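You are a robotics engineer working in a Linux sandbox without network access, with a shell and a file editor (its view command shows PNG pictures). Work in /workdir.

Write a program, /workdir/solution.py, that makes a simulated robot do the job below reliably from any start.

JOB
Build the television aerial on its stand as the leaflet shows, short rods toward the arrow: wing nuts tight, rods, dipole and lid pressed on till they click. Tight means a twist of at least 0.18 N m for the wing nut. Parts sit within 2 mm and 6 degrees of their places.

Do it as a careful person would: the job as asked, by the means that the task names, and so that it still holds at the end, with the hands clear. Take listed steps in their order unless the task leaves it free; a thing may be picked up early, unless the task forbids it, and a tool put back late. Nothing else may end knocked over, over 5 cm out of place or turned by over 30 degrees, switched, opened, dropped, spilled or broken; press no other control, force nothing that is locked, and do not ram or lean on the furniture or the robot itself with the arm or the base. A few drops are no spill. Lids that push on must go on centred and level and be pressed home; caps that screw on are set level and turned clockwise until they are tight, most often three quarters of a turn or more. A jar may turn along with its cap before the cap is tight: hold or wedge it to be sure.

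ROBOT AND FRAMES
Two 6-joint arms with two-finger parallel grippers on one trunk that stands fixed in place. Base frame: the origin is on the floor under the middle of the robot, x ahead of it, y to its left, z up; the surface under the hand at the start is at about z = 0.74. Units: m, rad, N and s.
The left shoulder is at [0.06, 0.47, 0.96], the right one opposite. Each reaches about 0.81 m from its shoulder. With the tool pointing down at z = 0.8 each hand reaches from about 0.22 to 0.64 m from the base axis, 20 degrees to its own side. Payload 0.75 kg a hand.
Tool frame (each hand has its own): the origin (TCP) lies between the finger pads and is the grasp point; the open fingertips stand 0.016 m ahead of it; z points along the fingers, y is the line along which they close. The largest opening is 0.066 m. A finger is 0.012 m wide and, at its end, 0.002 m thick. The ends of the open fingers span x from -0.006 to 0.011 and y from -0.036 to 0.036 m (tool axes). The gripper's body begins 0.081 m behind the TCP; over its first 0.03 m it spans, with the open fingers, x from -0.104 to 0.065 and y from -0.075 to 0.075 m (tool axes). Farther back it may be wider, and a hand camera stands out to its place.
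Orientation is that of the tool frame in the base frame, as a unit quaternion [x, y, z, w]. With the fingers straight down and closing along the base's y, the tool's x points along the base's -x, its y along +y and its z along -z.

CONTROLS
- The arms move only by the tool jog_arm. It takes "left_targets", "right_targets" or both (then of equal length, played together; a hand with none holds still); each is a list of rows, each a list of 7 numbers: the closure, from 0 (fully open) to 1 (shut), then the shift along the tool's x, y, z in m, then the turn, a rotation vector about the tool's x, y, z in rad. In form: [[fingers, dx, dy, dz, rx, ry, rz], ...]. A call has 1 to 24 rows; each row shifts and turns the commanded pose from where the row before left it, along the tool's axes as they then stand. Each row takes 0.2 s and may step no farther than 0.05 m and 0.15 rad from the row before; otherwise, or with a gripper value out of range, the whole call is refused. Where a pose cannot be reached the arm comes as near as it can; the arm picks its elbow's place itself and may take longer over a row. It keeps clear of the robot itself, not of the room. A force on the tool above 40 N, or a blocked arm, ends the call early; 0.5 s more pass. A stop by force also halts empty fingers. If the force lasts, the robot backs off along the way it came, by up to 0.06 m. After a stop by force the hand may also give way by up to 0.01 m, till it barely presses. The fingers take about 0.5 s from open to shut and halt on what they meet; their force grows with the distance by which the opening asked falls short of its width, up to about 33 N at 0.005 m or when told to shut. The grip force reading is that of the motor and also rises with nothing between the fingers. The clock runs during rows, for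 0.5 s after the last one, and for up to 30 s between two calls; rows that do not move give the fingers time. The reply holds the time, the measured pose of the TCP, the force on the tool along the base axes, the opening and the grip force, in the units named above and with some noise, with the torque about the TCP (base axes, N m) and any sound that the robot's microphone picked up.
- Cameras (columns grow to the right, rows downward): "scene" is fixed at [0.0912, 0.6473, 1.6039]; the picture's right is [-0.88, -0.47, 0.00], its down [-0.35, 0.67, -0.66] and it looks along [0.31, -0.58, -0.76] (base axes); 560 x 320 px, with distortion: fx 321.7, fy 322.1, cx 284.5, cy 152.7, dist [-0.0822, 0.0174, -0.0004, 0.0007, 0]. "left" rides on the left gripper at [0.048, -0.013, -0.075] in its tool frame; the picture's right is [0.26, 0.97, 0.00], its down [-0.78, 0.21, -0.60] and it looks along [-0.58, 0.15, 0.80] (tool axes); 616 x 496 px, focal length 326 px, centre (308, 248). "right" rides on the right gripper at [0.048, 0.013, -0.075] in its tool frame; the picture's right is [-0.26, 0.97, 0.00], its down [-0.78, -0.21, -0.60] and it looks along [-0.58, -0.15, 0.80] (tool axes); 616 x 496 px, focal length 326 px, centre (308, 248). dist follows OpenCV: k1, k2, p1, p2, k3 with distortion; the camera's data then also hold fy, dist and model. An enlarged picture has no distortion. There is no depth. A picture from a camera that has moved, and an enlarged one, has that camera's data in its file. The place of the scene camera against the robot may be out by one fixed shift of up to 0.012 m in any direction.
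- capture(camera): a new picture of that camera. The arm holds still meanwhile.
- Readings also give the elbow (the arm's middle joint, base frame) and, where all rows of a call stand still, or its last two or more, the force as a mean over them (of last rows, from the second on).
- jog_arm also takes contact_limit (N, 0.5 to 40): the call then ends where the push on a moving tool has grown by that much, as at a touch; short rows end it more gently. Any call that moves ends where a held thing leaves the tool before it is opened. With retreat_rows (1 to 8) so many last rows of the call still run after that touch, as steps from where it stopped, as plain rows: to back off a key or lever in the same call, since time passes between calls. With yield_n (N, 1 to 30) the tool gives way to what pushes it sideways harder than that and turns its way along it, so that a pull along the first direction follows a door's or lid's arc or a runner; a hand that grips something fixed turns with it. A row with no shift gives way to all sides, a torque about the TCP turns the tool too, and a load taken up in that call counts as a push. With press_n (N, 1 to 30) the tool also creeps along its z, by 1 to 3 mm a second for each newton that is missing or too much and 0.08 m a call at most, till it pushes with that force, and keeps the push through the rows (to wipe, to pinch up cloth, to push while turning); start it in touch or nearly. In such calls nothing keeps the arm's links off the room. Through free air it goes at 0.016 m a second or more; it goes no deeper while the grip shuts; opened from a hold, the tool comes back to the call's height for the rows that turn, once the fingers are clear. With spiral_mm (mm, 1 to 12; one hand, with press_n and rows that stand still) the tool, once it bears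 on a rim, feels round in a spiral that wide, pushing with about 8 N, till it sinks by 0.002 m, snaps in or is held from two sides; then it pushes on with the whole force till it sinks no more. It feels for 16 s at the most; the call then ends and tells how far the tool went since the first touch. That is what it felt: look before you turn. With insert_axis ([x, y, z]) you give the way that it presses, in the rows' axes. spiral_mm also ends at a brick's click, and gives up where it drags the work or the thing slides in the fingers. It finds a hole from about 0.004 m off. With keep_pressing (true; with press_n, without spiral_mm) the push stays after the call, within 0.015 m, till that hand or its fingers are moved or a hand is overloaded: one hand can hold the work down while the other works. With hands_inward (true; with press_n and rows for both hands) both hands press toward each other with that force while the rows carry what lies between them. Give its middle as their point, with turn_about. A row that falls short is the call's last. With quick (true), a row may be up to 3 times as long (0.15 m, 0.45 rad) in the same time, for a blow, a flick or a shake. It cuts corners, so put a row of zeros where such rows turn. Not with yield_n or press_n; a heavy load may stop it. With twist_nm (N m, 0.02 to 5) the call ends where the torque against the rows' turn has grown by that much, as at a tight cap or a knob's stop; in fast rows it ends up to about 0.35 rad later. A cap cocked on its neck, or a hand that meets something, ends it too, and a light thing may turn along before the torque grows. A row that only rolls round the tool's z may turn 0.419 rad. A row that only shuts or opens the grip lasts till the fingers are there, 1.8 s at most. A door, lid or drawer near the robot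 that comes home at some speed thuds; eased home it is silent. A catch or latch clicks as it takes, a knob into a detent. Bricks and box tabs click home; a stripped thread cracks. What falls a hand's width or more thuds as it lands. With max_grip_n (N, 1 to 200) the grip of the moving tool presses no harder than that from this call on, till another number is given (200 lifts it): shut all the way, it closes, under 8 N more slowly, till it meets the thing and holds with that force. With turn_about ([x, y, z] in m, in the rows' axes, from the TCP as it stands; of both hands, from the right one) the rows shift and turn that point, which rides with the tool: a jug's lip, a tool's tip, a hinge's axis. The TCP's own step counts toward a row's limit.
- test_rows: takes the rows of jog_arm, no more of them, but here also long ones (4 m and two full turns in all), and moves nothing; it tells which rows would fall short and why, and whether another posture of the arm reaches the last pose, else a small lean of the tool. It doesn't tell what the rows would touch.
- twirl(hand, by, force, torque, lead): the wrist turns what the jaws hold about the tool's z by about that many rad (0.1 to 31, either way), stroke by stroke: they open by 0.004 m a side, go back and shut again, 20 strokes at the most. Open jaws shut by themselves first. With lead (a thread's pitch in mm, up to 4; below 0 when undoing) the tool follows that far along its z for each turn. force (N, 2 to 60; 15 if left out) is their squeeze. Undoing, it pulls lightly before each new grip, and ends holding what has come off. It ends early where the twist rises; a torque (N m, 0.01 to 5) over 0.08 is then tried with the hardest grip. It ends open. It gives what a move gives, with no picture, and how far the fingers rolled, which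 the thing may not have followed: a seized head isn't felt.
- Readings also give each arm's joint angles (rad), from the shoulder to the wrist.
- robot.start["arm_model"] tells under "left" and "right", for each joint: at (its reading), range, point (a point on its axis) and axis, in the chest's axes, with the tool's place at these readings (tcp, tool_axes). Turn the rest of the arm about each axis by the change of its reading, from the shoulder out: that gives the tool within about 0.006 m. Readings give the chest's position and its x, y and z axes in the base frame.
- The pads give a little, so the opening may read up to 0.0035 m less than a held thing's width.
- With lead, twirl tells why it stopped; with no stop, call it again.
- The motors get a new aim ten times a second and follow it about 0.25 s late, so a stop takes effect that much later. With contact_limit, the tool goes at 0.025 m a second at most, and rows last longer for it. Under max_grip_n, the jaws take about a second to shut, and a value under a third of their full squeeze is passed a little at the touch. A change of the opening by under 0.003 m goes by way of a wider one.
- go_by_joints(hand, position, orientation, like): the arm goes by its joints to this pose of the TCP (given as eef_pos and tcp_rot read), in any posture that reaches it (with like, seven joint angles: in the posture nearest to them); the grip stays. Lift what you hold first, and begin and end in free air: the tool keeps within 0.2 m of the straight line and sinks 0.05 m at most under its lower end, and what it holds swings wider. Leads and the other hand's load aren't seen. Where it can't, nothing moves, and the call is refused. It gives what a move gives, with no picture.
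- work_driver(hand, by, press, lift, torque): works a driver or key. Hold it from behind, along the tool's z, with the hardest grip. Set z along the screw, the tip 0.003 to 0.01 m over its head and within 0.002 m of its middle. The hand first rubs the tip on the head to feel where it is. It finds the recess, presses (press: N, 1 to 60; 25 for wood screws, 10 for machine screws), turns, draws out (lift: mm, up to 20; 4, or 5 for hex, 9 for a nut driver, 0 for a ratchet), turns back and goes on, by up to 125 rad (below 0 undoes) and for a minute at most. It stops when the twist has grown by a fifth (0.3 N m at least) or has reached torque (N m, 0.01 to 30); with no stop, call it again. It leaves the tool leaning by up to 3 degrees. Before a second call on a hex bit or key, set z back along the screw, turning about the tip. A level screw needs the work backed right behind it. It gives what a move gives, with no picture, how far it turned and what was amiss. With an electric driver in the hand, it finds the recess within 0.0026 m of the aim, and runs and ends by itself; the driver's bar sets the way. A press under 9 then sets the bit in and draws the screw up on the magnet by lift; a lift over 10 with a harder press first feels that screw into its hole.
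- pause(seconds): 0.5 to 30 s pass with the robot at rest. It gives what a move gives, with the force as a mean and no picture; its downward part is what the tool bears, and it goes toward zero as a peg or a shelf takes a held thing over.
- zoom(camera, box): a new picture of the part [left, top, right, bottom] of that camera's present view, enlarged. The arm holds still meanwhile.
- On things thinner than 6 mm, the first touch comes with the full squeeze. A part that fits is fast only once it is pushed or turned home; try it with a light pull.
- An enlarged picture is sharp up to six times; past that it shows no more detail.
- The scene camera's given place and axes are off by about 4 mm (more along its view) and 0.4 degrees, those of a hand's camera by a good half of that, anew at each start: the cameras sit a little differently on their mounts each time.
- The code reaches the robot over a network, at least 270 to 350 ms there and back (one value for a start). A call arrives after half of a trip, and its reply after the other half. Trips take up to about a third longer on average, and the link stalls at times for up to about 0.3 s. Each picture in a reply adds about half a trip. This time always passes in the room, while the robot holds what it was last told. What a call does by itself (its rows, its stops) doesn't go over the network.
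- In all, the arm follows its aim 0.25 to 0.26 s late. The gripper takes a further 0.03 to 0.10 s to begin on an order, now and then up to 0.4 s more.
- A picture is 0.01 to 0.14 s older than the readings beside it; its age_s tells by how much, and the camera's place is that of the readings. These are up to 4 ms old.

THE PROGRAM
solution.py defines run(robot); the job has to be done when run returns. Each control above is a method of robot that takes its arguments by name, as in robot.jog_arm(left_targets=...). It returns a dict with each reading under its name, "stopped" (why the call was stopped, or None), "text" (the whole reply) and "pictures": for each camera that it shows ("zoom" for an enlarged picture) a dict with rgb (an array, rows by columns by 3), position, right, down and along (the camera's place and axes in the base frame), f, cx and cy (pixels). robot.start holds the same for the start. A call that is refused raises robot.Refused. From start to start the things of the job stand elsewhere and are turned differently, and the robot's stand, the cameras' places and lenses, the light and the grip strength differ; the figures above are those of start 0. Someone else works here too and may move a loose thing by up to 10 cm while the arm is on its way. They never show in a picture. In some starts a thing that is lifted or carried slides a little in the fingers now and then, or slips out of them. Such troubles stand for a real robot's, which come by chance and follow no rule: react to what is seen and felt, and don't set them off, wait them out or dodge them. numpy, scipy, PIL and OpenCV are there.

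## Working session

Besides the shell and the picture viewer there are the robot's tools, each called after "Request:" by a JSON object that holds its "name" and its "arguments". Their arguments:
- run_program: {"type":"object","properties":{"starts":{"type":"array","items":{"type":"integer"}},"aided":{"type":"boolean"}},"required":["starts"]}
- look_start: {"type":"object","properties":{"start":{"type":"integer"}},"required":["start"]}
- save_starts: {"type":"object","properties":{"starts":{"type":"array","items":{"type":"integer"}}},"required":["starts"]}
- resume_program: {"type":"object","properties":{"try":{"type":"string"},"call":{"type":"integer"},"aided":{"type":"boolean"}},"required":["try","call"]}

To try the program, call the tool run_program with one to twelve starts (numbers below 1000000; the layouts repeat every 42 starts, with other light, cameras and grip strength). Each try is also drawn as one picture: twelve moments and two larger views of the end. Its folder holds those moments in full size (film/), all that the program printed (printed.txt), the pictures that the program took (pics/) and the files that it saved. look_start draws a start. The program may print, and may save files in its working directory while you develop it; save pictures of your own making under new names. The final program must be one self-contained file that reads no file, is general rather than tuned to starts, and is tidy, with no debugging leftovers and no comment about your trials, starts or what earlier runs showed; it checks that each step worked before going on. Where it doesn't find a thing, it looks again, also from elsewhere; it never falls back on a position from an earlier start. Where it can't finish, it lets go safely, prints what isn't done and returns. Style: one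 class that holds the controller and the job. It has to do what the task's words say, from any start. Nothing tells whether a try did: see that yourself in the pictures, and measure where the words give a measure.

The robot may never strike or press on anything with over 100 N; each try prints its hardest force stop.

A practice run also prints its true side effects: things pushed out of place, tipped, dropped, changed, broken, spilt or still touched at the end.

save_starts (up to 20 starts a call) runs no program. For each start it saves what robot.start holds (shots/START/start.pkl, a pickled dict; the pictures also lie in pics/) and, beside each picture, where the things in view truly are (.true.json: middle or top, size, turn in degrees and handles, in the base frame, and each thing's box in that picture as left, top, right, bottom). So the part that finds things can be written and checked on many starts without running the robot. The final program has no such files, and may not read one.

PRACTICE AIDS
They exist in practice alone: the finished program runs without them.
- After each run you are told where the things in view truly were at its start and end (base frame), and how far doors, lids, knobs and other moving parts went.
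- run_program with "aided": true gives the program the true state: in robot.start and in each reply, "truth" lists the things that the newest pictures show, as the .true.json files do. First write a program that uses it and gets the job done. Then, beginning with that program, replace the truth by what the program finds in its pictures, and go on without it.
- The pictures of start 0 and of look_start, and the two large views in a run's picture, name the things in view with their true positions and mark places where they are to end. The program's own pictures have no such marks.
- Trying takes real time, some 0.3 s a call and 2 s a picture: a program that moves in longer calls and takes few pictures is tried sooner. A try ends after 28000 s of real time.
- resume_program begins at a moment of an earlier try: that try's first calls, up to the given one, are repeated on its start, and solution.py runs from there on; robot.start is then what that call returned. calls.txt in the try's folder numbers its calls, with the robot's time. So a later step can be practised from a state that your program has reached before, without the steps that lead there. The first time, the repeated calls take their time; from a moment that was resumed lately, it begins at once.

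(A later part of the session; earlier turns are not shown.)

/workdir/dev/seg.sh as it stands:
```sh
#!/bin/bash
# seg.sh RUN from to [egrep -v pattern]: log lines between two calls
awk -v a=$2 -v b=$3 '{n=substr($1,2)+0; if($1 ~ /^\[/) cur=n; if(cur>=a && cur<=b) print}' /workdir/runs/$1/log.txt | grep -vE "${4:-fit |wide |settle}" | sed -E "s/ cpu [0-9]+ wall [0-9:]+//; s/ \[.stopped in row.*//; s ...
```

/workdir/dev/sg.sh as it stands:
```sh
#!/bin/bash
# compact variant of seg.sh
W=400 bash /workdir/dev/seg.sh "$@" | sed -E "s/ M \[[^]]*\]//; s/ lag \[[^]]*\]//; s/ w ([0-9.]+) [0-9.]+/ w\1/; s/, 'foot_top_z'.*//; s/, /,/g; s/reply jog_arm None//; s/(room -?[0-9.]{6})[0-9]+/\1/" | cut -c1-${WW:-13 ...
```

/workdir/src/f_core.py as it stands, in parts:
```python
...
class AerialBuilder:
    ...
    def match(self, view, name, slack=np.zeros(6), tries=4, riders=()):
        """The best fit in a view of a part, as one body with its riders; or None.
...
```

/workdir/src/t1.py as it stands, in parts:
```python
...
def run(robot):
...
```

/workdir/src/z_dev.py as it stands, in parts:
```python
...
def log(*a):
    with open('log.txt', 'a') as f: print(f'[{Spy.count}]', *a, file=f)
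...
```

```bash
cd /workdir && sed -n '/^def lying_doubt/,$p' src/e_spot.py; sed -n '/^def fit/,$p' src/d_vision.py; sed -n '/def absorb/,/def tie/p' src/f_core.py; grep -E "^\[(39|903|906)\]" runs/038_start21/log.txt | grep -i refl | sed -E 's/ +/ /g' | cut -c1-150
```

```text
def lying_doubt(kind, T, sideways):
    """The covariance of a part that lies about at T, give or take some mm sideways. A small foot may lean on the mat's edge."""
    A, leaning = adjoint(frame(T[:3, :3])), 9 if kind in SMALL or kind in ROD_LENGTHS else 3
    return A @ np.diag(spread(sideways, sideways, 5, leaning, leaning, 5) ** 2) @ A.T


def matches(view, camera, kind, poses, blockers):
    """The poses (base frame) of the best upright and the best other fit of a part near any of the given ones."""
    eye, shape, ranked = inv(camera), TELLING[kind], []
    point, shrink = np.array(MARKS[kind].point or MIDDLES[kind]) * MM, 2 if kind in ('nut', 'boom') else 3
    cells = int(np.ceil((0.008 + 0.35 * MARKS[kind].size) * view.f / (camera[2, 3] - MAT) / shrink))
    for T in poses:
        for value, cell in peaks(slide(view, shape, eye @ T, cells, shrink), 1):
            middle = move(T, point)
            moved = on_plane(view, camera, project(view, move(eye, middle)) + (cell - cells) * shrink, middle[2])[0] - middle
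            ranked.append((value, shift(*moved) @ T))
    ranked = [T for _, T in sorted(ranked, key=lambda item: -item[0])]
    best = []
    for starts in ([T for T in ranked if tilt(T) < 0.1], [T for T in ranked if tilt(T) >= 0.1]):
        fits = []
        for T in starts[:4]:
            found = fit(view, shape, eye @ T, eye @ T, lying_doubt(kind, T, 8), 7, overlapping(view, shape, eye @ T, blockers))
            if found and found.score > 0.2:
                fits.append((found.score * likeness(view, kind, found.C) - 0.004 * found.odd, camera @ found.C))
        best += sorted(fits, key=lambda item: -item[0])[:1]
    return [T for value, T in best if value > max(0.18, 0.85 * best[0][0])]
def fit(view, shape, C, prior, cover, reach, blockers=()):
    """Refines the pose C on the picture's edges, given a prior pose and its covariance."""
    info = np.linalg.inv(cover)
    for width in [w for w in (reach, reach / 2) if w > 3.5] + [3.0]:
        s = samples(view, shape, C, blockers)
        if len(s.p) < 12:
            return None
        uv, n, J = image_edges(view, C, s)
        D, strength = crossings(view, uv, n, width + 1, 0.8 if width < 6 else 1.5 if width < 16 else 3.0)
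        W = s.w * min(1.0, 60 / s.w.sum())
        floor = np.hypot(0.5, s.vague * np.linalg.norm(J[:, :3], axis=1))
        x, away = np.zeros(6), offset(prior, C)
        for sigma in np.geomspace(width / 2, width / 5, 7):
            sigma = np.maximum(sigma, floor)
            like = strength * np.exp(-0.5 * ((D - (J @ x)[:, None]) / sigma[:, None]) ** 2)
            share = like / (like.sum(1, keepdims=True) + 0.15) * (W / sigma ** 2)[:, None]
            H = J.T @ (share.sum(1)[:, None] * J)
            x = np.linalg.solve(H + info, J.T @ (share * D).sum(1) - info @ away)
        C = nudge(C, x)
    away = offset(prior, C)
    return Rec(C=C, H=H, away=away, score=float(like.max(1) @ W / W.sum()), odd=float(away @ info @ away), middle=s.p.mean(0),
               length=s.spacing * s.w.sum(), share=s.share)


@cached(10)
def direction_maps(view, shrink):
    """Edge strength in eight directions on a coarser grid."""
    gx, gy = slopes(view, 0.8 if shrink < 3 else 1.5)
    xx, xy, yy = (gx * gx).sum(2), (gx * gy).sum(2), (gy * gy).sum(2)
    size = np.maximum(np.sqrt(np.hypot(xx - yy, 2 * xy)) - 2.0, 0)
    size /= size + 8.0
    angle, maps = 0.5 * np.arctan2(2 * xy, xx - yy), []
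    for k in range(8):
        m = np.maximum(np.cos(2 * (angle - np.float32(k * np.pi / 8))), 0)
        m = cv2.dilate(size * m * m * m, np.ones((shrink, shrink), np.uint8))
        m = cv2.resize(m, None, fx=1 / shrink, fy=1 / shrink, interpolation=cv2.INTER_AREA)
        maps.append(m - 0.6 * cv2.blur(m, (9, 9)))
    return np.array(maps)


def slide(view, shape, C, cells, shrink, blockers=()):
    """How well the shape's edges match at each shift in the picture, on a grid of shrink pixels."""
    s = samples(view, shape, C, blockers, 110)
    total = np.zeros((2 * cells + 1,) * 2, np.float32)
    if len(s.p) < 6:
        return total
    maps = direction_maps(view, shrink)
    uv, n, _ = image_edges(view, C, s)
    places = np.rint((uv + 0.5) / shrink - 0.5).astype(int)
    turns = np.rint(np.arctan2(n[:, 1], n[:, 0]) * 8 / np.pi).astype(int) % 8
    for (x, y), k, w in zip(places.tolist(), turns.tolist(), s.w.tolist()):
        patch = maps[k, max(y - cells, 0):y + cells + 1, max(x - cells, 0):x + cells + 1]
        top, left = max(cells - y, 0), max(cells - x, 0)
        total[top:top + patch.shape[0], left:left + patch.shape[1]] += w * patch
    return total / s.w.sum()


def peaks(score, count):
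    y, x = np.nonzero((score >= cv2.dilate(score, np.ones((3, 3), np.uint8))) & (score > 0))
    return [(float(score[y[i], x[i]]), np.array([x[i], y[i]])) for i in np.argsort(-score[y, x])[:count]]


def search(view, shape, prior, cover, blockers=(), tries=4, others=()):
    """The best fit of a shape anywhere within the covariance of its prior pose, also from some other poses; or None."""
    blockers = overlapping(view, shape, prior, blockers)
    s = samples(view, shape, prior, blockers, 110)
    if len(s.p) < 10:
        return None
    J = image_edges(view, prior, s)[2]
    doubt = np.sqrt(np.percentile(((J @ cover) * J).sum(1), 90))
    starts = [prior]
    if doubt > 2.5 and tries:
        middle = s.p.mean(0)
        x, y, z = move(prior, middle)
        G = view.f / z * np.array([[1, 0, -x / z], [0, 1, -y / z]]) @ prior[:3, :3] @ adjoint(shift(*middle))[:3]
        shifts = G @ cover @ G.T + np.eye(2)
        gain = cover @ G.T @ np.linalg.inv(shifts)
        root = np.linalg.cholesky(cover - gain @ G @ cover + 1e-14 * np.eye(6))
        _, sizes, ways = np.linalg.svd(J @ root / np.sqrt(len(J)), full_matrices=False)
        shrink = 2 if doubt < 6 and sizes[1] < 1.5 else 3 if sizes[1] < 2.5 else 5
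        cells = int(np.clip(3.2 * np.sqrt(np.linalg.eigvalsh(shifts)[1]) / shrink, 2, 50))
        grid = np.stack(np.meshgrid(*[np.arange(-cells, cells + 1.0) * shrink] * 2), -1)
        likely = np.exp(-0.02 * ((grid @ np.linalg.inv(shifts)) * grid).sum(2))
        steps, found = min(int(3.5 * sizes[0] / shrink), 9), []
        for amount in np.linspace(-2.5, 2.5, 2 * steps + 1) if steps else [0.0]:
            bend = amount * root @ ways[0]
            score = slide(view, shape, nudge(prior, bend), cells, shrink, blockers) * likely * np.exp(-0.02 * amount ** 2)
            found += [(value, bend + gain @ grid[v, u]) for value, (u, v) in peaks(score.astype(np.float32), 3)]
        starts += [nudge(prior, x) for _, x in sorted(found, key=lambda item: -item[0])[:tries]]
    fits = [fit(view, shape, C, prior, cover, float(np.clip(2.5 * doubt, 4, 9)), blockers) for C in starts]
    fits += [fit(view, shape, C, prior, cover, 6.0, blockers) for C in others]
    return max(filter(None, fits), key=lambda f: f.score - 0.003 * f.odd, default=None)


    def absorb(self, J, cover, found, noise):
        """Takes in a fit that was made with the prior covariance cover, and may be off by some noise about its middle."""
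        A = adjoint(shift(*-found.middle))
        damp = np.linalg.inv(np.eye(6) + found.H @ A @ np.diag(noise ** 2) @ A.T)
        self.update(J, damp @ found.H, damp @ (found.H + np.linalg.inv(cover)) @ found.away)

    def tie(self, name, base, T, deviations):
[39] spot [492. 488.] view 15 2.03 ['reflector 0.90 t11', 'reflector 0.28 t167']
[39] fit reflector 3 ok score 0.44 odd 0.8 share 1.00 away [-0.3 0.2 -3.8 -4. -2. 1. ]
[39] fit reflector 3 ok score 0.30 odd 8.2 share 1.00 away [ 5.8 2. -1.1 0. -0.7 -0.1]
[39] fit reflector 3 BAD score 0.23 odd 0.2 share 1.00 away [-0.2 -0.2 0.1 -0.1 0.5 -0. ]
[39] accepted reflector 3 0.9 [491.5 493.5 727.3] yaw 92.5 up [-13.5 -8. ] 2 low 704
[903] spot [509. 413.] view 21 1.77 ['reflector 0.37 t16', 'reflector 0.12 t159']
[903] fit reflector 3 ok score 0.49 odd 0.3 share 0.96 away [ 0.2 -2. -1.2 -3.9 0.6 -1.1]
[903] fit reflector 3 ok score 0.27 odd 5.2 share 0.88 away [-2.9 0.4 3.5 -4.8 -0.6 -1.9]
[903] fit reflector 3 ok score 0.31 odd 13.8 share 0.83 away [ 1.4 0.5 -1.1 2.5 0. -0.3]
[903] fit reflector 3 ok score 0.27 odd 4.5 share 0.90 away [-1.7 -1.4 -2. 0.2 0.2 0.1]
[903] accepted reflector 3 0.37 [505.8 413.7 745. ] yaw -94.9 up [21.3 2.4] 3 low 704
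[903] WAY reflector 3 left 8.9 staged (0, 0)
[906] fit reflector 3 ok score 0.35 odd 1.8 share 1.00 away [ 0.3 0.4 1.1 0.8 1.1 -0.4]
[906] wide reflector 3 ok score 0.40 odd 1.7 share 1.00 away [-0.8 4.5 4.8 2.4 1. 0.1]
[906] likeness reflector 3 (0.35, 0.91)
[906] fit reflector 3 ok score 0.36 odd 0.1 share 1.00 away [-0.2 1.3 0.9 0.9 -0.8 0.4]
[906] take reflector 3 left change [ 1.5 1.2 31.5 -1.1 -177. 0.3] opening 0.024 lean 125 False
[906] WAY reflector 3 left 37.3 staged (0, 0)
```

```bash
cd /workdir && WW=130 bash dev/sg.sh 038_start0 1441 1457 "fit |settle|TRUTH|wide|lower|push|relaxed" | head -14; echo == 15; grep -E "spot \[4[2-5].\. 4[1-4].\.\]|accepted refl" runs/038_start15/log.txt | sed -E 's/ +/ /g' | cut -c1-120 | head -14; echo == 10; WW=130 bash dev/sg.sh 038_start10 794 1040 "fit |settle|wide|lower|push|relaxed|doubt|vantages|spot|travel|aerial st" | cut -c1-125 | head -60
```

```text
[1441] CHECKPOINT done lid t 3005.8
[1441] WAY reflector 3 left 2.9 direct (0,0)
[1441] travel left 26 spare 0.0 16 [-4. 30.]
[1444] likeness reflector 3 (0.52,1.0)
[1444] rolls [(1,485),(88,371),(177,384),(92,358)]
[1444] take reflector 3 left change [0.8 0.2 0.5 -0.3 5.2 -0.4] opening 0.024 lean 19 False
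[1449] grasp error [0.5 0.4 -0.5 0. -0.4 -0.1]
[1450] gripped F [-1.8,0.6,4.3] w0.0085 tool [532.2 389.8 775.]
[1452] in hand 12 deeper 3.1
[1452] mount reflector 3 left cost 0.4 ['bracket','boom','nut 1']
[1452] vantages [(0.23,[0.0,0.0,0.0]),(0.37,[-30.0,-2.0,25.0]),(0.41,[-30.0,-2.0,0.0]),(0.47,[-28.0,-32.0,25.0])] plain 0.23
[1452] travel left 28 spare 0.0 16 [9. 14.]
[1455] doubt [1. 0.2 0.5 0.3 2.9 0.2]
[1455] travel left 14 spare -0.0 25 [15. 15.]
== 15
[29] spot [451. 448.] view 0 1.38 []
[29] spot [449. 448.] view 1 1.34 []
[29] accepted reflector 1 0.52 [433.3 342.6 740.3] yaw 90.9 up [2.7 4.9] 3 low 739
[29] accepted reflector 2 0.34 [430.8 385.8 747.4] yaw -88.7 up [4.9 1.5] 2 low 746
[29] spot [455. 419.] view 2 1.4 []
[54] spot [454. 419.] view 20 1.37 []
[54] spot [423. 434.] view 20 1.29 ['reflector 1.39 t1', 'reflector 0.78 t91']
[54] accepted reflector 3 1.39 [423.3 433.8 737.3] yaw 95.1 up [1.2 0.4] 7 low 737
[672] accepted reflector 1 0.37 [375.3 358.6 744.4] yaw -89.3 up [ 1.2 -10.1] 1 low 743
[1012] spot [457. 428.] view 22 1.26 []
[1115] spot [459. 427.] view 2 1.47 ['reflector -0.18 t12', 'reflector -0.65 t90']
[1115] spot [441. 419.] view 0 1.44 ['reflector 1.02 t5']
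[1115] accepted reflector 3 1.02 [420.3 436.9 740.5] yaw 95.2 up [0.6 3. ] 5 low 740
== 10
[794] TRUTH {'reflector bracket',[0.511,0.241,0.884],-90.0,0
[794] CHECKPOINT done bracket t 1539.5
[794] SETBACK RuntimeError('there is no way to take the nut 3') 
[802] accepted nut 3 1.1 [280.7 61.3 738.7] yaw -84.3 up [-56.8 7.4] 3 low 731
[802] WAY nut 3 left 12.5 staged (0,0)
[805] likeness nut 3 (0.41,1.0)
[805] take nut 3 left change [5.3 10.1 -0.2 -0.9 3.1 7.3] opening 0.023 lean 23 False
[811] grasp error [2. -1.3 -3.6 0.6 1.4 0.1]
[812] gripped F [2.5,-5.4,-1.3] w0.0002 tool [277.5 57. 770.7]
[815] SETBACK RuntimeError('the fingers have missed the nut 3') 
[823] accepted nut 3 1.08 [280.5 61.5 739.9] yaw -90.1 up [-56.8 7.6] 3 low 732
[823] WAY nut 3 right 16.0 staged (0,0)
[828] likeness nut 3 (0.39,1.0)
[828] take nut 3 right change [1.9 7.6 -1.2 -1. 2.7 12.3] opening 0.023 lean 3 False
[833] grasp error [-0.1 -0. 0.3 -0.3 0. -0.1]
[834] gripped F [-3.9,-11.6,3.0] w0.0084 tool [278.2 68. 765.9]
[839] SET DOWN nut 3 True False [370.3 41.1 763.1] yaw 112.3 up [32.9 -0.2] lean 55
[894] accepted nut 3 0.77 [379.8 42.7 755.1] yaw 82.6 up [52.5 -0.] 6 low 744
[894] WAY nut 3 left 18.5 staged (14,0)
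[896] likeness nut 3 (0.36,1.0)
[896] take nut 3 left change [2.3 3.1 -1.3 7.1 -3.1 9.5] opening 0.026 lean 45 False
[901] grasp error [0.6 0.2 0.2 0.1 -0. 0.3]
[904] gripped F [-5.0,2.7,4.2] w0.0083 tool [391. 47.9 772.]
[909] SET DOWN nut 3 True False [370.9 166.2 770.] yaw 175.6 up [53.8 1.9] lean 50
[918] accepted nut 3 0.56 [365. 170.4 741.3] yaw -1.7 up [2.5 -8.2] 1 low 740
[918] WAY nut 3 left 0.1 direct (0,0)
[920] likeness nut 3 (0.56,1.0)
[920] take nut 3 left change [0.8 -1.4 6.1 -8. -3.2 -7.6] opening 0.029 lean 0 False
[926] grasp error [1.4 0.8 -1.3 -0.5 0.4 0.1]
[927] gripped F [-3.0,3.9,1.0] w0.0142 tool [365.2 168.3 766.9]
[929] in hand 1 deeper -2.4
[929] mount nut 3 left cost 0.0 ['boom','bracket']
[935] CHECKPOINT hover nut 3 t 1892.2
[935] in hand 1 deeper -2.7
[940] PECK nut 3 [0.03 -5.] [0.3 -5.3 0.6 -0.6 0.3 -0.] False 0.0
[941] TRUTH {'wing nut',[0.509,0.28,0.869],130.0,1
[945] in hand 2 deeper -2.5
[955] PECK nut 3 [0. 0.] [2. 0.4 0. -0.9 2.1 0.1] False 1.1
[956] TRUTH {'wing nut',[0.514,0.283,0.868],130.0,10
[960] in hand 9 deeper -2.2
[968] PECK nut 3 [0. 0.] [1.2 0.8 0.5 -0.1 6.9 0.] False 0.9
[969] TRUTH {'wing nut',[0.514,0.283,0.868],130.0,10
[973] in hand 12 deeper -3.0
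[979] PECK nut 3 [0. -1.2] [-1.2 -0.7 -1.9 -2.4 3.6 0.2] False 2.0
[980] TRUTH {'wing nut',[0.511,0.286,0.866],118.0,0
[980] TRUTH {'wing nut',[0.51,0.046,0.859],-38.0,0
[984] in hand 8 deeper -2.8
[992] PECK nut 3 [0. 1.2] [1.2 1.5 -0.6 1. -3.2 -0.2] False 0.4
[993] TRUTH {'wing nut',[0.515,0.285,0.869],130.0,7
[993] TRUTH {'wing nut',[0.51,0.046,0.859],-38.0,0
[997] in hand 18 deeper -2.2
[1007] PECK nut 3 [-1.2 0.] [2.5 1. -3.1 -4.8 9.4 -0.1] False 5.0
[1008] TRUTH {'wing nut',[0.518,0.282,0.865],124.0,36
[1008] TRUTH {'wing nut',[0.51,0.046,0.859],-38.0,0
[1011]  ['heard: thud']
[1012] CHECKPOINT set nut 3 t 1988.7
[1012] SCREW nut 3 left cost 0.3 room 2.9 lean 0
[1015] NUT nut 3 None False
[1016] TRUTH {'wing nut',[0.587,0.294,0.753],29.0,121
[1018] NUT nut 3 None False
```

```bash
cd /workdir && WW=130 bash dev/sg.sh 038_start0 1455 1457 "TRUTH" | head -14; echo == 15; WW=130 bash dev/sg.sh 038_start15 756 764 "TRUTH|spot" | head -12;  WW=130 bash dev/sg.sh 038_start15 1115 1122 "TRUTH|spot|fit" | head -12; echo == 10; WW=130 bash dev/sg.sh 038_start10 1340 1372 "settle|lower|push|relaxed|doubt|vantages|spot|travel|aerial st|fit (boom|dip|st|br)|boom\+" | cut -c1-125 | tail -24; grep -h "likeness" runs/038*/log.txt | grep -E "None|, 0\.[0-4]" | sed -E 's/ +/ /g' | awk '{printf "%s;", $0}'; ls runs/038_start15/fit | awk '$1>"0756"' | tr '\n' ' '
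```

```text
[1455] wide reflector 3 ok score 0.43 odd 2.7 share 0.97 away [3. -0.4 -4.7 -2.3 -11.3 1.]
[1455] fit reflector 3 ok score 0.36 odd 2.9 share 1.00 away [1.2 0.4 -0.5 1.4 -3.3 0.1]
[1455] wide reflector 3 ok score 0.43 odd 2.7 share 0.97 away [3. -0.4 -4.7 -2.3 -11.3 1.]
[1455] fit boom+ ok score 0.49 odd 0.9 share 0.78 away [-0.2 0.1 -0.2 0.2 -0.1 -0.1]
[1455] wide boom+ ok score 0.49 odd 0.9 share 0.77 away [-0.2 0.3 0.1 0.3 -0.1 -0.1]
[1455] fit bracket ok score 0.52 odd 0.4 share 0.77 away [-0.1 -0. 0.1 0.1 -0.1 -0.]
[1455] fit boom ok score 0.56 odd 2.3 share 0.21 away [0.2 -0.3 -0.3 -0. 0. -0.2]
[1455] fit nut 1 ok score 0.42 odd 4.0 share 1.00 away [0.1 0.3 0. -0.1 0.4 0.6]
[1455] doubt [1. 0.2 0.5 0.3 2.9 0.2]
[1455] travel left 14 spare -0.0 25 [15. 15.]
[1457] wide reflector 3 ok score 0.57 odd 8.4 share 0.97 away [7.6 -0.7 3.6 -0.6 -22.2 0.7]
[1457] fit reflector 3 ok score 0.42 odd 1.2 share 0.98 away [0.9 0.1 0.2 0.1 -2.5 0.]
[1457] wide reflector 3 ok score 0.57 odd 8.4 share 0.97 away [7.6 -0.7 3.6 -0.6 -22.2 0.7]
[1457] fit boom+ ok score 0.43 odd 1.3 share 0.79 away [0.1 0.6 0.4 0.1 -0.1 0.1]
== 15
[756] CHECKPOINT done reflector 1 t 1600.5
[756] WAY reflector 3 left 0.2 direct (0,0)
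[756] travel left 42 spare 0.0 2 [24. 30.]
[759] fit reflector 3 ok score 0.51 odd 0.6 share 1.00 away [0.2 0.2 0. -0.3 -0.7 -0.1]
[759] wide reflector 3 ok score 0.56 odd 0.2 share 1.00 away [0.1 0.7 1.3 -1. -1.3 -0.3]
[759] likeness reflector 3 (0.51,0.28)
[759] rolls [(1,428),(90,480),(179,383),(90,367)]
[759] fit reflector 3 ok score 0.51 odd 0.0 share 1.00 away [-0.3 0.3 -0.1 -0. -0.7 0.1]
[759] take reflector 3 left change [-16.3 0.9 16.7 -0.6 88.7 -1.1] opening 0.028 lean 89 False
[759] WAY reflector 3 left 9.4 staged (0,0)
[759] travel left 12 spare 0.0 0 [30. 30.]
[761] fit reflector 3 ok score 0.47 odd 0.3 share 1.00 away [0.6 -0.2 0.3 -0.1 0.4 -0.1]
[1115] accepted reflector 3 1.02 [420.3 436.9 740.5] yaw 95.2 up [0.6 3.] 5 low 740
[1115] WAY reflector 3 left 0.2 direct (0,0)
[1115] travel right 20 spare 0.0 0 [30. 30.]
[1116] travel left 18 spare 0.0 0 [30. 30.]
[1118] wide reflector 3 ok score 0.54 odd 0.1 share 1.00 away [-1.1 1.4 0.3 -0.7 -1.9 -0.4]
[1118] likeness reflector 3 (0.54,0.09)
[1118] travel left 13 spare 0.0 0 [30. 30.]
[1120] travel left 9 spare 0.0 0 [30. 30.]
[1122] travel left 19 spare 0.0 0 [30. 27.]
== 10
[1340] TRUTH {'balun board',[0.512,0.144,0.875],90.0,2
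[1344] wide balun ok score 0.48 odd 0.2 share 0.87 away [-0.4 -0.3 1.1 -0. -1.1 0.1]
[1344] fit balun ok score 0.45 odd 1.0 share 0.86 away [-0.1 -0.1 0.3 0.3 -0.3 0.2]
[1344] wide balun ok score 0.48 odd 0.2 share 0.87 away [-0.4 -0.3 1.1 -0. -1.1 0.1]
[1344] in hand 1 deeper -0.3
[1354] PECK balun [0. 0.] [1.3 -0.2 -0.2 -0.6 0.1 0.1] False 4.9
[1355] TRUTH {'balun board',[0.512,0.145,0.871],90.0,3
[1359] CHECKPOINT set balun t 3067.7
[1360] fit balun ok score 0.52 odd 11.3 share 1.00 away [-0.9 -0.2 6.1 1.3 -2. 0.1]
[1360] wide balun ok score 0.56 odd 3.5 share 0.34 away [3.9 -1.1 3.4 -3.2 -8.7 -1.6]
[1360] PLACED balun True [-0.8 -0.2 5.9 1.3 -2. 0.1] False 0
[1361] TRUTH {'balun board',[0.512,0.145,0.87],90.0,0
[1361] SETBACK RuntimeError('the balun has not stayed on its seat') 
[1361] WAY balun left 0.2 direct (0,0)
[1363] fit balun ok score 0.51 odd 0.2 share 0.97 away [-0.1 -0.1 -0.1 0.4 -0.2 -0.1]
[1363] wide balun ok score 0.49 odd 0.6 share 0.76 away [-0.1 -0. -0.4 1.9 -5.9 -1.3]
[1363] likeness balun (0.51,0.5)
[1363] take balun left change [-0. -0.1 -0.1 0.4 -0.3 -0.1] opening 0.035 lean 10 False
[1365] fit balun ok score 0.49 odd 1.0 share 0.89 away [-0.3 -0. -0.3 0.1 -0.5 0.3]
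[1365] wide balun ok score 0.50 odd 0.9 share 0.67 away [-1.1 0. -0.7 1.1 -3.1 -0.9]
[1368] grasp error [-0.5 0.8 -3.1 -0.3 -0. 0.2]
[1369] gripped F [-7.0,4.3,-1.5] w0.0001 tool [506.6 148.4 898.3]
[1372] SETBACK RuntimeError('the fingers have missed the balun') 
[172] likeness balun (0.25, 0.0);[668] likeness reflector 1 (0.3, 0.0);[759] likeness reflector 3 (0.51, 0.28);[763] likeness reflector 3 (0.55, 0.19);[767] likeness reflector 3 (0.55, 0.15);[771] likeness reflector 3 (0.56, 0.26);[775] likeness reflector 3 (0.55, 0.21);[779] likeness reflector 3 (0.56, 0.29);[783] likeness reflector 3 (0.56, 0.17);[787] likeness reflector 3 (0.56, 0.33);[791] likeness reflector 3 (0.56, 0.2);[795] likeness reflector 3 (0.56, 0.19);[799] likeness reflector 3 (0.55, 0.2);[803] likeness reflector 3 (0.56, 0.2);[807] likeness reflector 3 (0.55, 0.13);[1118] likeness reflector 3 (0.54, 0.09);[946] likeness reflector 3 (0.46, 0.22);[982] likeness reflector 3 (0.51, 0.1);[44] likeness balun (0.63, 0.3);[692] likeness lid None;[901] likeness red 1 (0.63, 0.0);[845] likeness reflector 3 None;[1040] likeness red 1 (0.63, 0.47);[80] likeness nut 2 (0.43, 0.45);[1013] likeness red 2 (0.39, 0.13);[1137] likeness yellow 1 (0.63, 0.18);0759.jpg 0761.jpg 0763.jpg 0765.jpg 0767.jpg 0769.jpg 0771.jpg 0773.jpg 0775.jpg 0777.jpg 0779.jpg 0781.jpg 0783.jpg 0785.jpg 0787.jpg 0789.jpg 0791.jpg 0793.jpg 0795.jpg 0797.jpg 0799.jpg 0801.jpg 0803.jpg 0805.jpg 0807.jpg 1115.jpg 1118.jpg 
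```

```bash
cd /workdir && sed -n '1,/^def lying_doubt/p' src/e_spot.py | sed -n '/^MARKS/,$p' | grep -v '^$'
```

```text
MARKS = {'stand': mark('white', 30, point=(122, 0, 8.5)), 'dipole': mark('white', 45), 'lid': mark('orange', 45), 'clamp': mark('brass', 30),
         'boom': mark('long', 15), 'balun': mark('green', 30), **{colour: mark(colour, 17, 2) for colour in ('red', 'yellow', 'green')},
         'bracket': mark('black', 35), 'reflector': mark('black', 17, 3), 'nut': mark('busy', 18, 3)}
FAMILIES = [('lid',), ('dipole', 'stand'), ('red',), ('yellow', 'clamp'), ('green', 'balun'), ('reflector', 'bracket'), ('boom',), ('nut',)]
SURVEY = ((0.4, 0.05), (0.57, 0.1), (0.38, 0.28), (0.58, 0.32), (0.4, 0.52), (0.6, 0.52))
TELLING = {**SHAPES, 'boom': assemble(boom_shape(0.05))}
BOOM_TWINS = [frame(rz(a), (x * MM, 0, 0)) for x, a in ((55, 0), (-55, 0), (0, np.pi), (26, np.pi), (55, np.pi), (-55, np.pi))]
LABEL, LABEL_SIZE = np.array([-0.161, 0.405]), np.array([0.036, 0.09])
RESTS = {kind: rest_poses(kind) for kind in MARKS}
LEANING_NUT = [grounded('nut', R) for R in (ry(0.4), ry(0.73), rx(0.5))]
HUES = {'red': (-20, 11), 'orange': (11, 33), 'yellow': (31, 68), 'green': (80, 165), 'blue': (192, 232)}
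@cached(18)
def colour_map(view, colour):
    """From 0 to 1, how far each pixel is of a colour, or busy with corners."""
    hue, saturation, value = cv2.split(cv2.cvtColor(view.rgb.astype(np.float32) / 255, cv2.COLOR_RGB2HSV))
    if colour == 'busy':
        level = np.sqrt(np.maximum(cv2.cornerMinEigenVal(cv2.GaussianBlur(value, (0, 0), 0.7), 7), 0)) / 0.05
    elif colour == 'silver':
        level = cv2.dilate(np.minimum((value - 0.35) / 0.15, (0.4 - saturation) / 0.1), np.ones((3, 3), np.uint8))
    elif colour == 'brass':
        level = np.maximum(colour_map(view, 'yellow'), (view.rgb[..., 0] - 175.0) / 30)
    elif colour == 'white':
        level = np.minimum((value - 0.45) / 0.35, (0.4 - saturation) / 0.15)
    elif colour == 'black':
        level = np.minimum((0.66 - value) / 0.18, np.where(np.abs(hue - 212) < 25, (0.3 - saturation) / 0.1, (0.16 - saturation * value) / 0.06))
    else:
        low, high = HUES[colour]
        level = np.minimum((saturation - 0.2) / 0.15, (value - 0.1) / 0.1) * ((hue - low) % 360 < high - low)
    return level.clip(0, 1).astype(np.float32)
def silhouette(view, bodies, grow=2):
    """Which pixels some shapes cover."""
    mask = np.zeros(view.rgb.shape[:2], np.uint8)
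    for shape, C in bodies:
        for solid in shape.solids:
            corners = move(C, solid.corners)
            if corners[:, 2].max() > 0.01:
                corners[:, 2] = np.maximum(corners[:, 2], 0.01)
                cv2.fillConvexPoly(mask, cv2.convexHull(np.rint(project(view, corners)).astype(np.int32)), 1)
    return cv2.dilate(mask, np.ones((2 * grow + 1,) * 2, np.uint8)) > 0
def on_plane(view, camera, uv, height):
    """Where the rays through pixels meet a level plane."""
    rays = np.c_[(np.reshape(uv, (-1, 2)) - view.c) / view.f, np.ones(np.size(uv) // 2)] @ camera[:3, :3].T
    return camera[:3, 3] + rays * (height - camera[2, 3]) / np.minimum(rays[:, 2:], -0.05)
def mat_view(view, C):
    """A view that shows only the mat, which lies about at C, in white; or None."""
    blue = (colour_map(view, 'blue') > 0.5) & ~silhouette(view, view.fingers)
    rows, columns = np.nonzero(cv2.morphologyEx(blue.astype(np.uint8), cv2.MORPH_OPEN, np.ones((3, 3), np.uint8)))
    uv = np.c_[columns, rows]
    uv = uv[(np.abs(on_plane(view, inv(C), uv, 0)[:, :2]) < MAT_SIZE / 2 + 0.05).all(1)]
    if len(uv) < 3000:
        return None
    image = cv2.fillConvexPoly(np.zeros(view.rgb.shape, np.uint8), cv2.convexHull(uv.astype(np.int32)), (255, 255, 255))
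    return Rec(**{**vars(view), 'rgb': image})
def within_reach(points):
    return (points[:, 0] > 0.2) & (np.min([np.linalg.norm(points[:, :2] - SHOULDER[hand][:2], axis=1) for hand in HANDS], 0) < 0.8)
def patches(view, camera, kind, free):
    """The clearest patches like a part's mark in the free area of a picture: strength, place in the picture and on the table."""
    mark = MARKS[kind]
    if mark.colour == 'long':
        lines = cv2.createLineSegmentDetector().detect(cv2.cvtColor(view.rgb, cv2.COLOR_RGB2GRAY))[0]
        lines = np.zeros((0, 2, 2)) if lines is None else lines.reshape(-1, 2, 2).clip(0, view.size - 1)
        found = [(norm(b - a) / 300, (a + b) / 2) for a, b in lines if free[tuple(((a + b) / 2).astype(int)[::-1])]]
    else:
        sigma, level = 0.3 * mark.size * view.f / (camera[2, 3] - MAT), colour_map(view, mark.colour)
        around = cv2.blur(level * np.maximum(free, np.float32(0.3)), (int(8 * sigma) | 1,) * 2)
        found = peaks(cv2.GaussianBlur(level * free, (0, 0), sigma) - around, 60)
    spots = [Rec(value=value, view=view, uv=uv, place=on_plane(view, camera, uv, MAT + 0.015)[0]) for value, uv in found if value > 0.15]
    return [spot for k, spot in enumerate(spots)
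            if within_reach(spot.place[None])[0] and all(norm(spot.place - other.place) > 0.015 for other in spots[:k])]
def bearings(view, camera, uv, radius, free):
    """The three directions on the table in which most edges run around a pixel."""
    (x0, y0), (x1, y1) = np.maximum(uv - radius, 0).astype(int), (uv + radius + 1).astype(int)
    gx, gy = [g[y0:y1, x0:x1].sum(2) * free[y0:y1, x0:x1] for g in slopes(view, 1.5)]
    sizes = np.hypot(gx, gy)
    votes = np.bincount((np.arctan2(gx, -gy) / DEG % 180).astype(int).ravel() % 180, (sizes / (sizes + 30)).ravel() ** 2, 180)
    votes = np.convolve(np.tile(votes, 3), [1, 2, 3, 4, 3, 2, 1], 'same')[170:370].astype(np.float32)
    angles = [(k - 9.5) * DEG for _, (k, _) in peaks(cv2.dilate(votes[None], np.ones((1, 1))), 12) if 10 <= k < 190][:3]
    ways = [np.diff(on_plane(view, camera, [uv, uv + [np.cos(a), np.sin(a)]], MAT), axis=0)[0] for a in angles]
    return [math.atan2(y, x) for x, y, _ in ways]
def guesses(spot, camera, kind, free):
    """The poses worth trying for a part at a spot."""
    mark, view = MARKS[kind], spot.view
    yaws = bearings(view, camera, spot.uv, (0.012 if kind == 'boom' else 0.055) * view.f / (camera[2, 3] - MAT), free)
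    yaws = np.arange(6) * np.pi / 12 if kind == 'nut' else yaws[:1 if kind == 'boom' else 3]
    poses = []
    for rest in RESTS[kind] + LEANING_NUT * (kind == 'nut' and view.close):
        point = move(rest, np.array(mark.point or MIDDLES[kind]) * MM)
        place = on_plane(view, camera, spot.uv, MAT + point[2])[0]
        quarters = (0, 2) if kind == 'boom' else (0, 1) if tilt(rest) < 0.1 and kind not in ('stand', 'bracket') else range(4)
        poses += [frame(rz(yaw + k * np.pi / 2), place) @ shift(x) @ shift(*-point) @ rest
                  for yaw in yaws for k in quarters for x in (np.arange(-0.28, 0.29, 0.025) if kind == 'boom' else (0,))]
    return poses
def likeness(view, kind, C):
    """From 0 to 1, how well the colours of a picture agree with a part at C."""
    colour, solids = MARKS[kind].colour, SHAPES[kind].solids
    area = lambda chosen, grow=0: silhouette(view, [(Rec(solids=chosen), C)], grow) & view.free
    body, tubes = (solids[:-2], solids[-2:]) if kind in ROD_LENGTHS else (solids, [])
    inside, around = area(body), area(body, 8) & ~area(body, 3)
    if inside.sum() < 10 or around.sum() < 10:
        return 0.5
    if colour in ('white', 'long', 'busy'):
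        agreement = [2 - 2.2 * sum(colour_map(view, hue)[inside].mean() for hue in HUES)]
    else:
        contrast = colour_map(view, colour)[inside].mean() - colour_map(view, 'yellow' if colour == 'brass' else colour)[around].mean()
        agreement = [(3 if kind == 'balun' else 2.2) * contrast, 12 * colour_map(view, 'yellow' if colour == 'brass' else colour)[inside].mean()]
    agreement += [2.5 * colour_map(view, 'silver')[mask].mean() - 0.3 for mask in (area([tube]) for tube in tubes) if mask.sum() > 30]
    return float(np.clip(min(agreement), 0, 1))
def rod_rolls(view, camera, kind, T, blockers):
    """The four ways in which the clip of a rod at T can be turned about its tube, each with how well a close view bears it out."""
    axle, shape, free, options = shift(z=0.016), SHAPES[kind], ~silhouette(view, blockers), []
    cover = adjoint(inv(axle)) @ np.diag(spread(1.5, 1.5, 1.5, 2, 3, 1) ** 2) @ adjoint(inv(axle)).T
    for roll in np.arange(4) * np.pi / 2 - wrap(math.atan2(-T[2, 0], T[2, 2]), np.pi / 2):
        C = inv(camera) @ T @ axle @ frame(ry(roll)) @ inv(axle)
        found = fit(view, shape, C, C, cover, 7, blockers)
        if found:
            clip, pixel = silhouette(view, [(Rec(solids=shape.solids[:-2]), found.C)], 0) & free, norm((found.C @ axle)[:3, 3]) / view.f / MM
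            colour = (colour_map(view, MARKS[kind].colour)[clip] - 0.5).sum() * pixel ** 2
            options.append(Rec(T=camera @ found.C, value=found.length * pixel * (found.score - 0.15) + colour))
    return options
def lying_doubt(kind, T, sideways):
```

```bash
cd /workdir && grep -E "^\[(901|1013|1137|946|982|44)\] +likeness" runs/038*/log.txt | cut -c1-80; grep -E "rolls" runs/038_start15/log.txt | tail -6 | cut -c1-80; python3 - <<'E'
import cv2,numpy as np,glob,re
def crop(run,c):
    im=cv2.imread(f'/workdir/runs/{run}/fit/{c:04d}.jpg')[110:330,190:430]; im=cv2.resize(im,None,fx=1.5,fy=1.5,interpolation=cv2.INTER_CUBIC); cv2.putText(im,f'{run[9:]}:{c}',(4,16),0,0.6,(0,255,0),2); return im
items=[('038_start15',759),('038_start15',761)]
for f in glob.glob('/workdir/runs/038*/log.txt'):
    for l in open(f):
        m=re.match(r'\[(901|1013|1137|982)\] +likeness \S+ \d \(\S+ 0\.[01]',l)
        if m: items.append((f.split('/')[-2],int(m[1])))
ims=[crop(*i) for i in items][:6]
while len(ims)<6: ims.append(ims[0]*0)
cv2.imwrite('/workdir/tmp/a.png',np.vstack([np.hstack(ims[:3]),np.hstack(ims[3:])]))
E
```

```text
runs/038_start12/log.txt:[1137]    likeness green 2 (0.62, 1.0)
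runs/038_start2/log.txt:[44]    likeness lid (0.73, 1.0)
runs/038_start2/log.txt:[946]    likeness reflector 3 (0.46, 0.22)
runs/038_start2/log.txt:[982]    likeness reflector 3 (0.51, 0.1)
runs/038_start2/log.txt:[1013]    likeness reflector 3 (0.51, 1.0)
runs/038_start20/log.txt:[44]    likeness balun (0.63, 0.3)
runs/038_start20/log.txt:[901]    likeness red 1 (0.63, 0.0)
runs/038_start6/log.txt:[1013]    likeness red 2 (0.39, 0.13)
runs/038_start6/log.txt:[1137]    likeness yellow 1 (0.63, 0.18)
[795]    rolls [(1, 434), (89, 491), (179, 395), (91, 399)]
[797]    rolls [(90, 397), (179, 409), (90, 407), (1, 448)]
[799]    rolls [(1, 430), (89, 490), (179, 391), (91, 393)]
[801]    rolls [(90, 394), (179, 407), (90, 408), (0, 456)]
[803]    rolls [(1, 437), (89, 494), (178, 390), (91, 400)]
[805]    rolls [(90, 396), (179, 411), (90, 414), (1, 448)]
```

View /workdir/tmp/a.png

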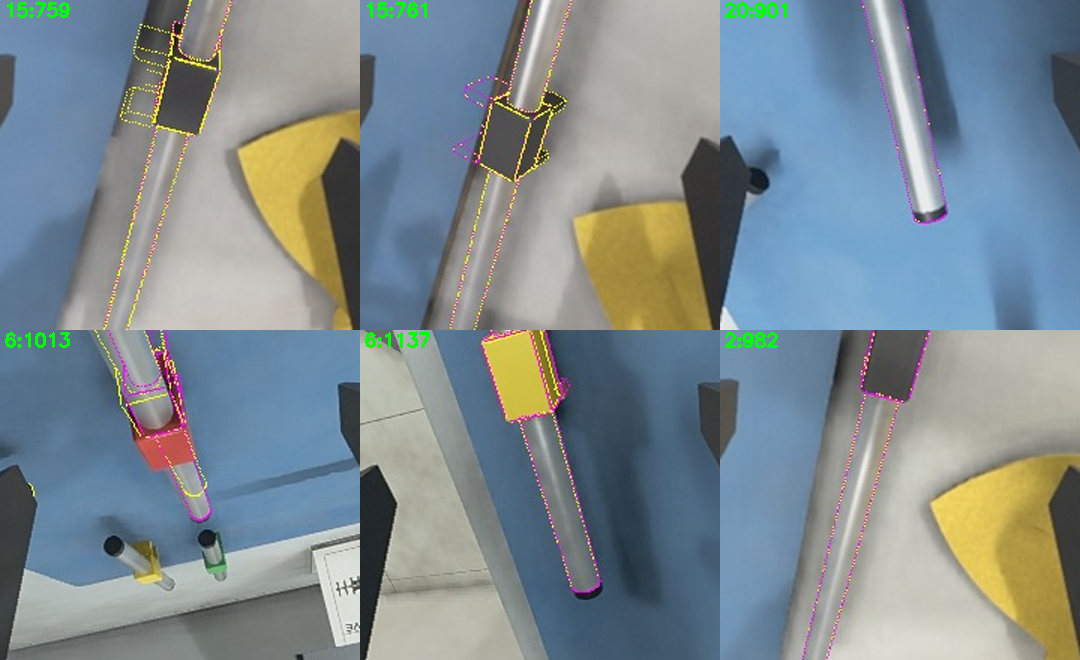

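```bash
cd /workdir && wc -l src/*.py && cat src/mk.sh && nproc && free -g
```

```text
   217 src/a_base.py
   104 src/b_prim.py
    88 src/c_parts.py
   216 src/d_vision.py
   326 src/e_plan.py
   186 src/e_spot.py
   374 src/f_core.py
   126 src/g_plan.py
   112 src/h_move.py
   231 src/h_seek.py
   583 src/i_job.py
  2640 src/lib.py
    16 src/sheet.py
    53 src/t1.py
    11 src/t10.py
    14 src/t11.py
    17 src/t12.py
    29 src/t13.py
    26 src/t14.py
    27 src/t15.py
     7 src/t16.py
    12 src/t2.py
    27 src/t3.py
    12 src/t4.py
    13 src/t5.py
    46 src/t6.py
    46 src/t7.py
    31 src/t8.py
    17 src/t9.py
    69 src/tcommon.py
    77 src/z_dev.py
  5753 total
#!/bin/bash
cd /workdir/src; cat a_base.py b_prim.py c_parts.py d_vision.py $(ls e_*.py 2>/dev/null) f_core.py $(ls g_*.py h_*.py i_*.py 2>/dev/null) z_dev.py > lib.py; cat lib.py $1 > ../solution.py
2
               total        used        free      shared  buff/cache   available
Mem:               3           0           2           0           1           3
Swap:              0           0           0
```

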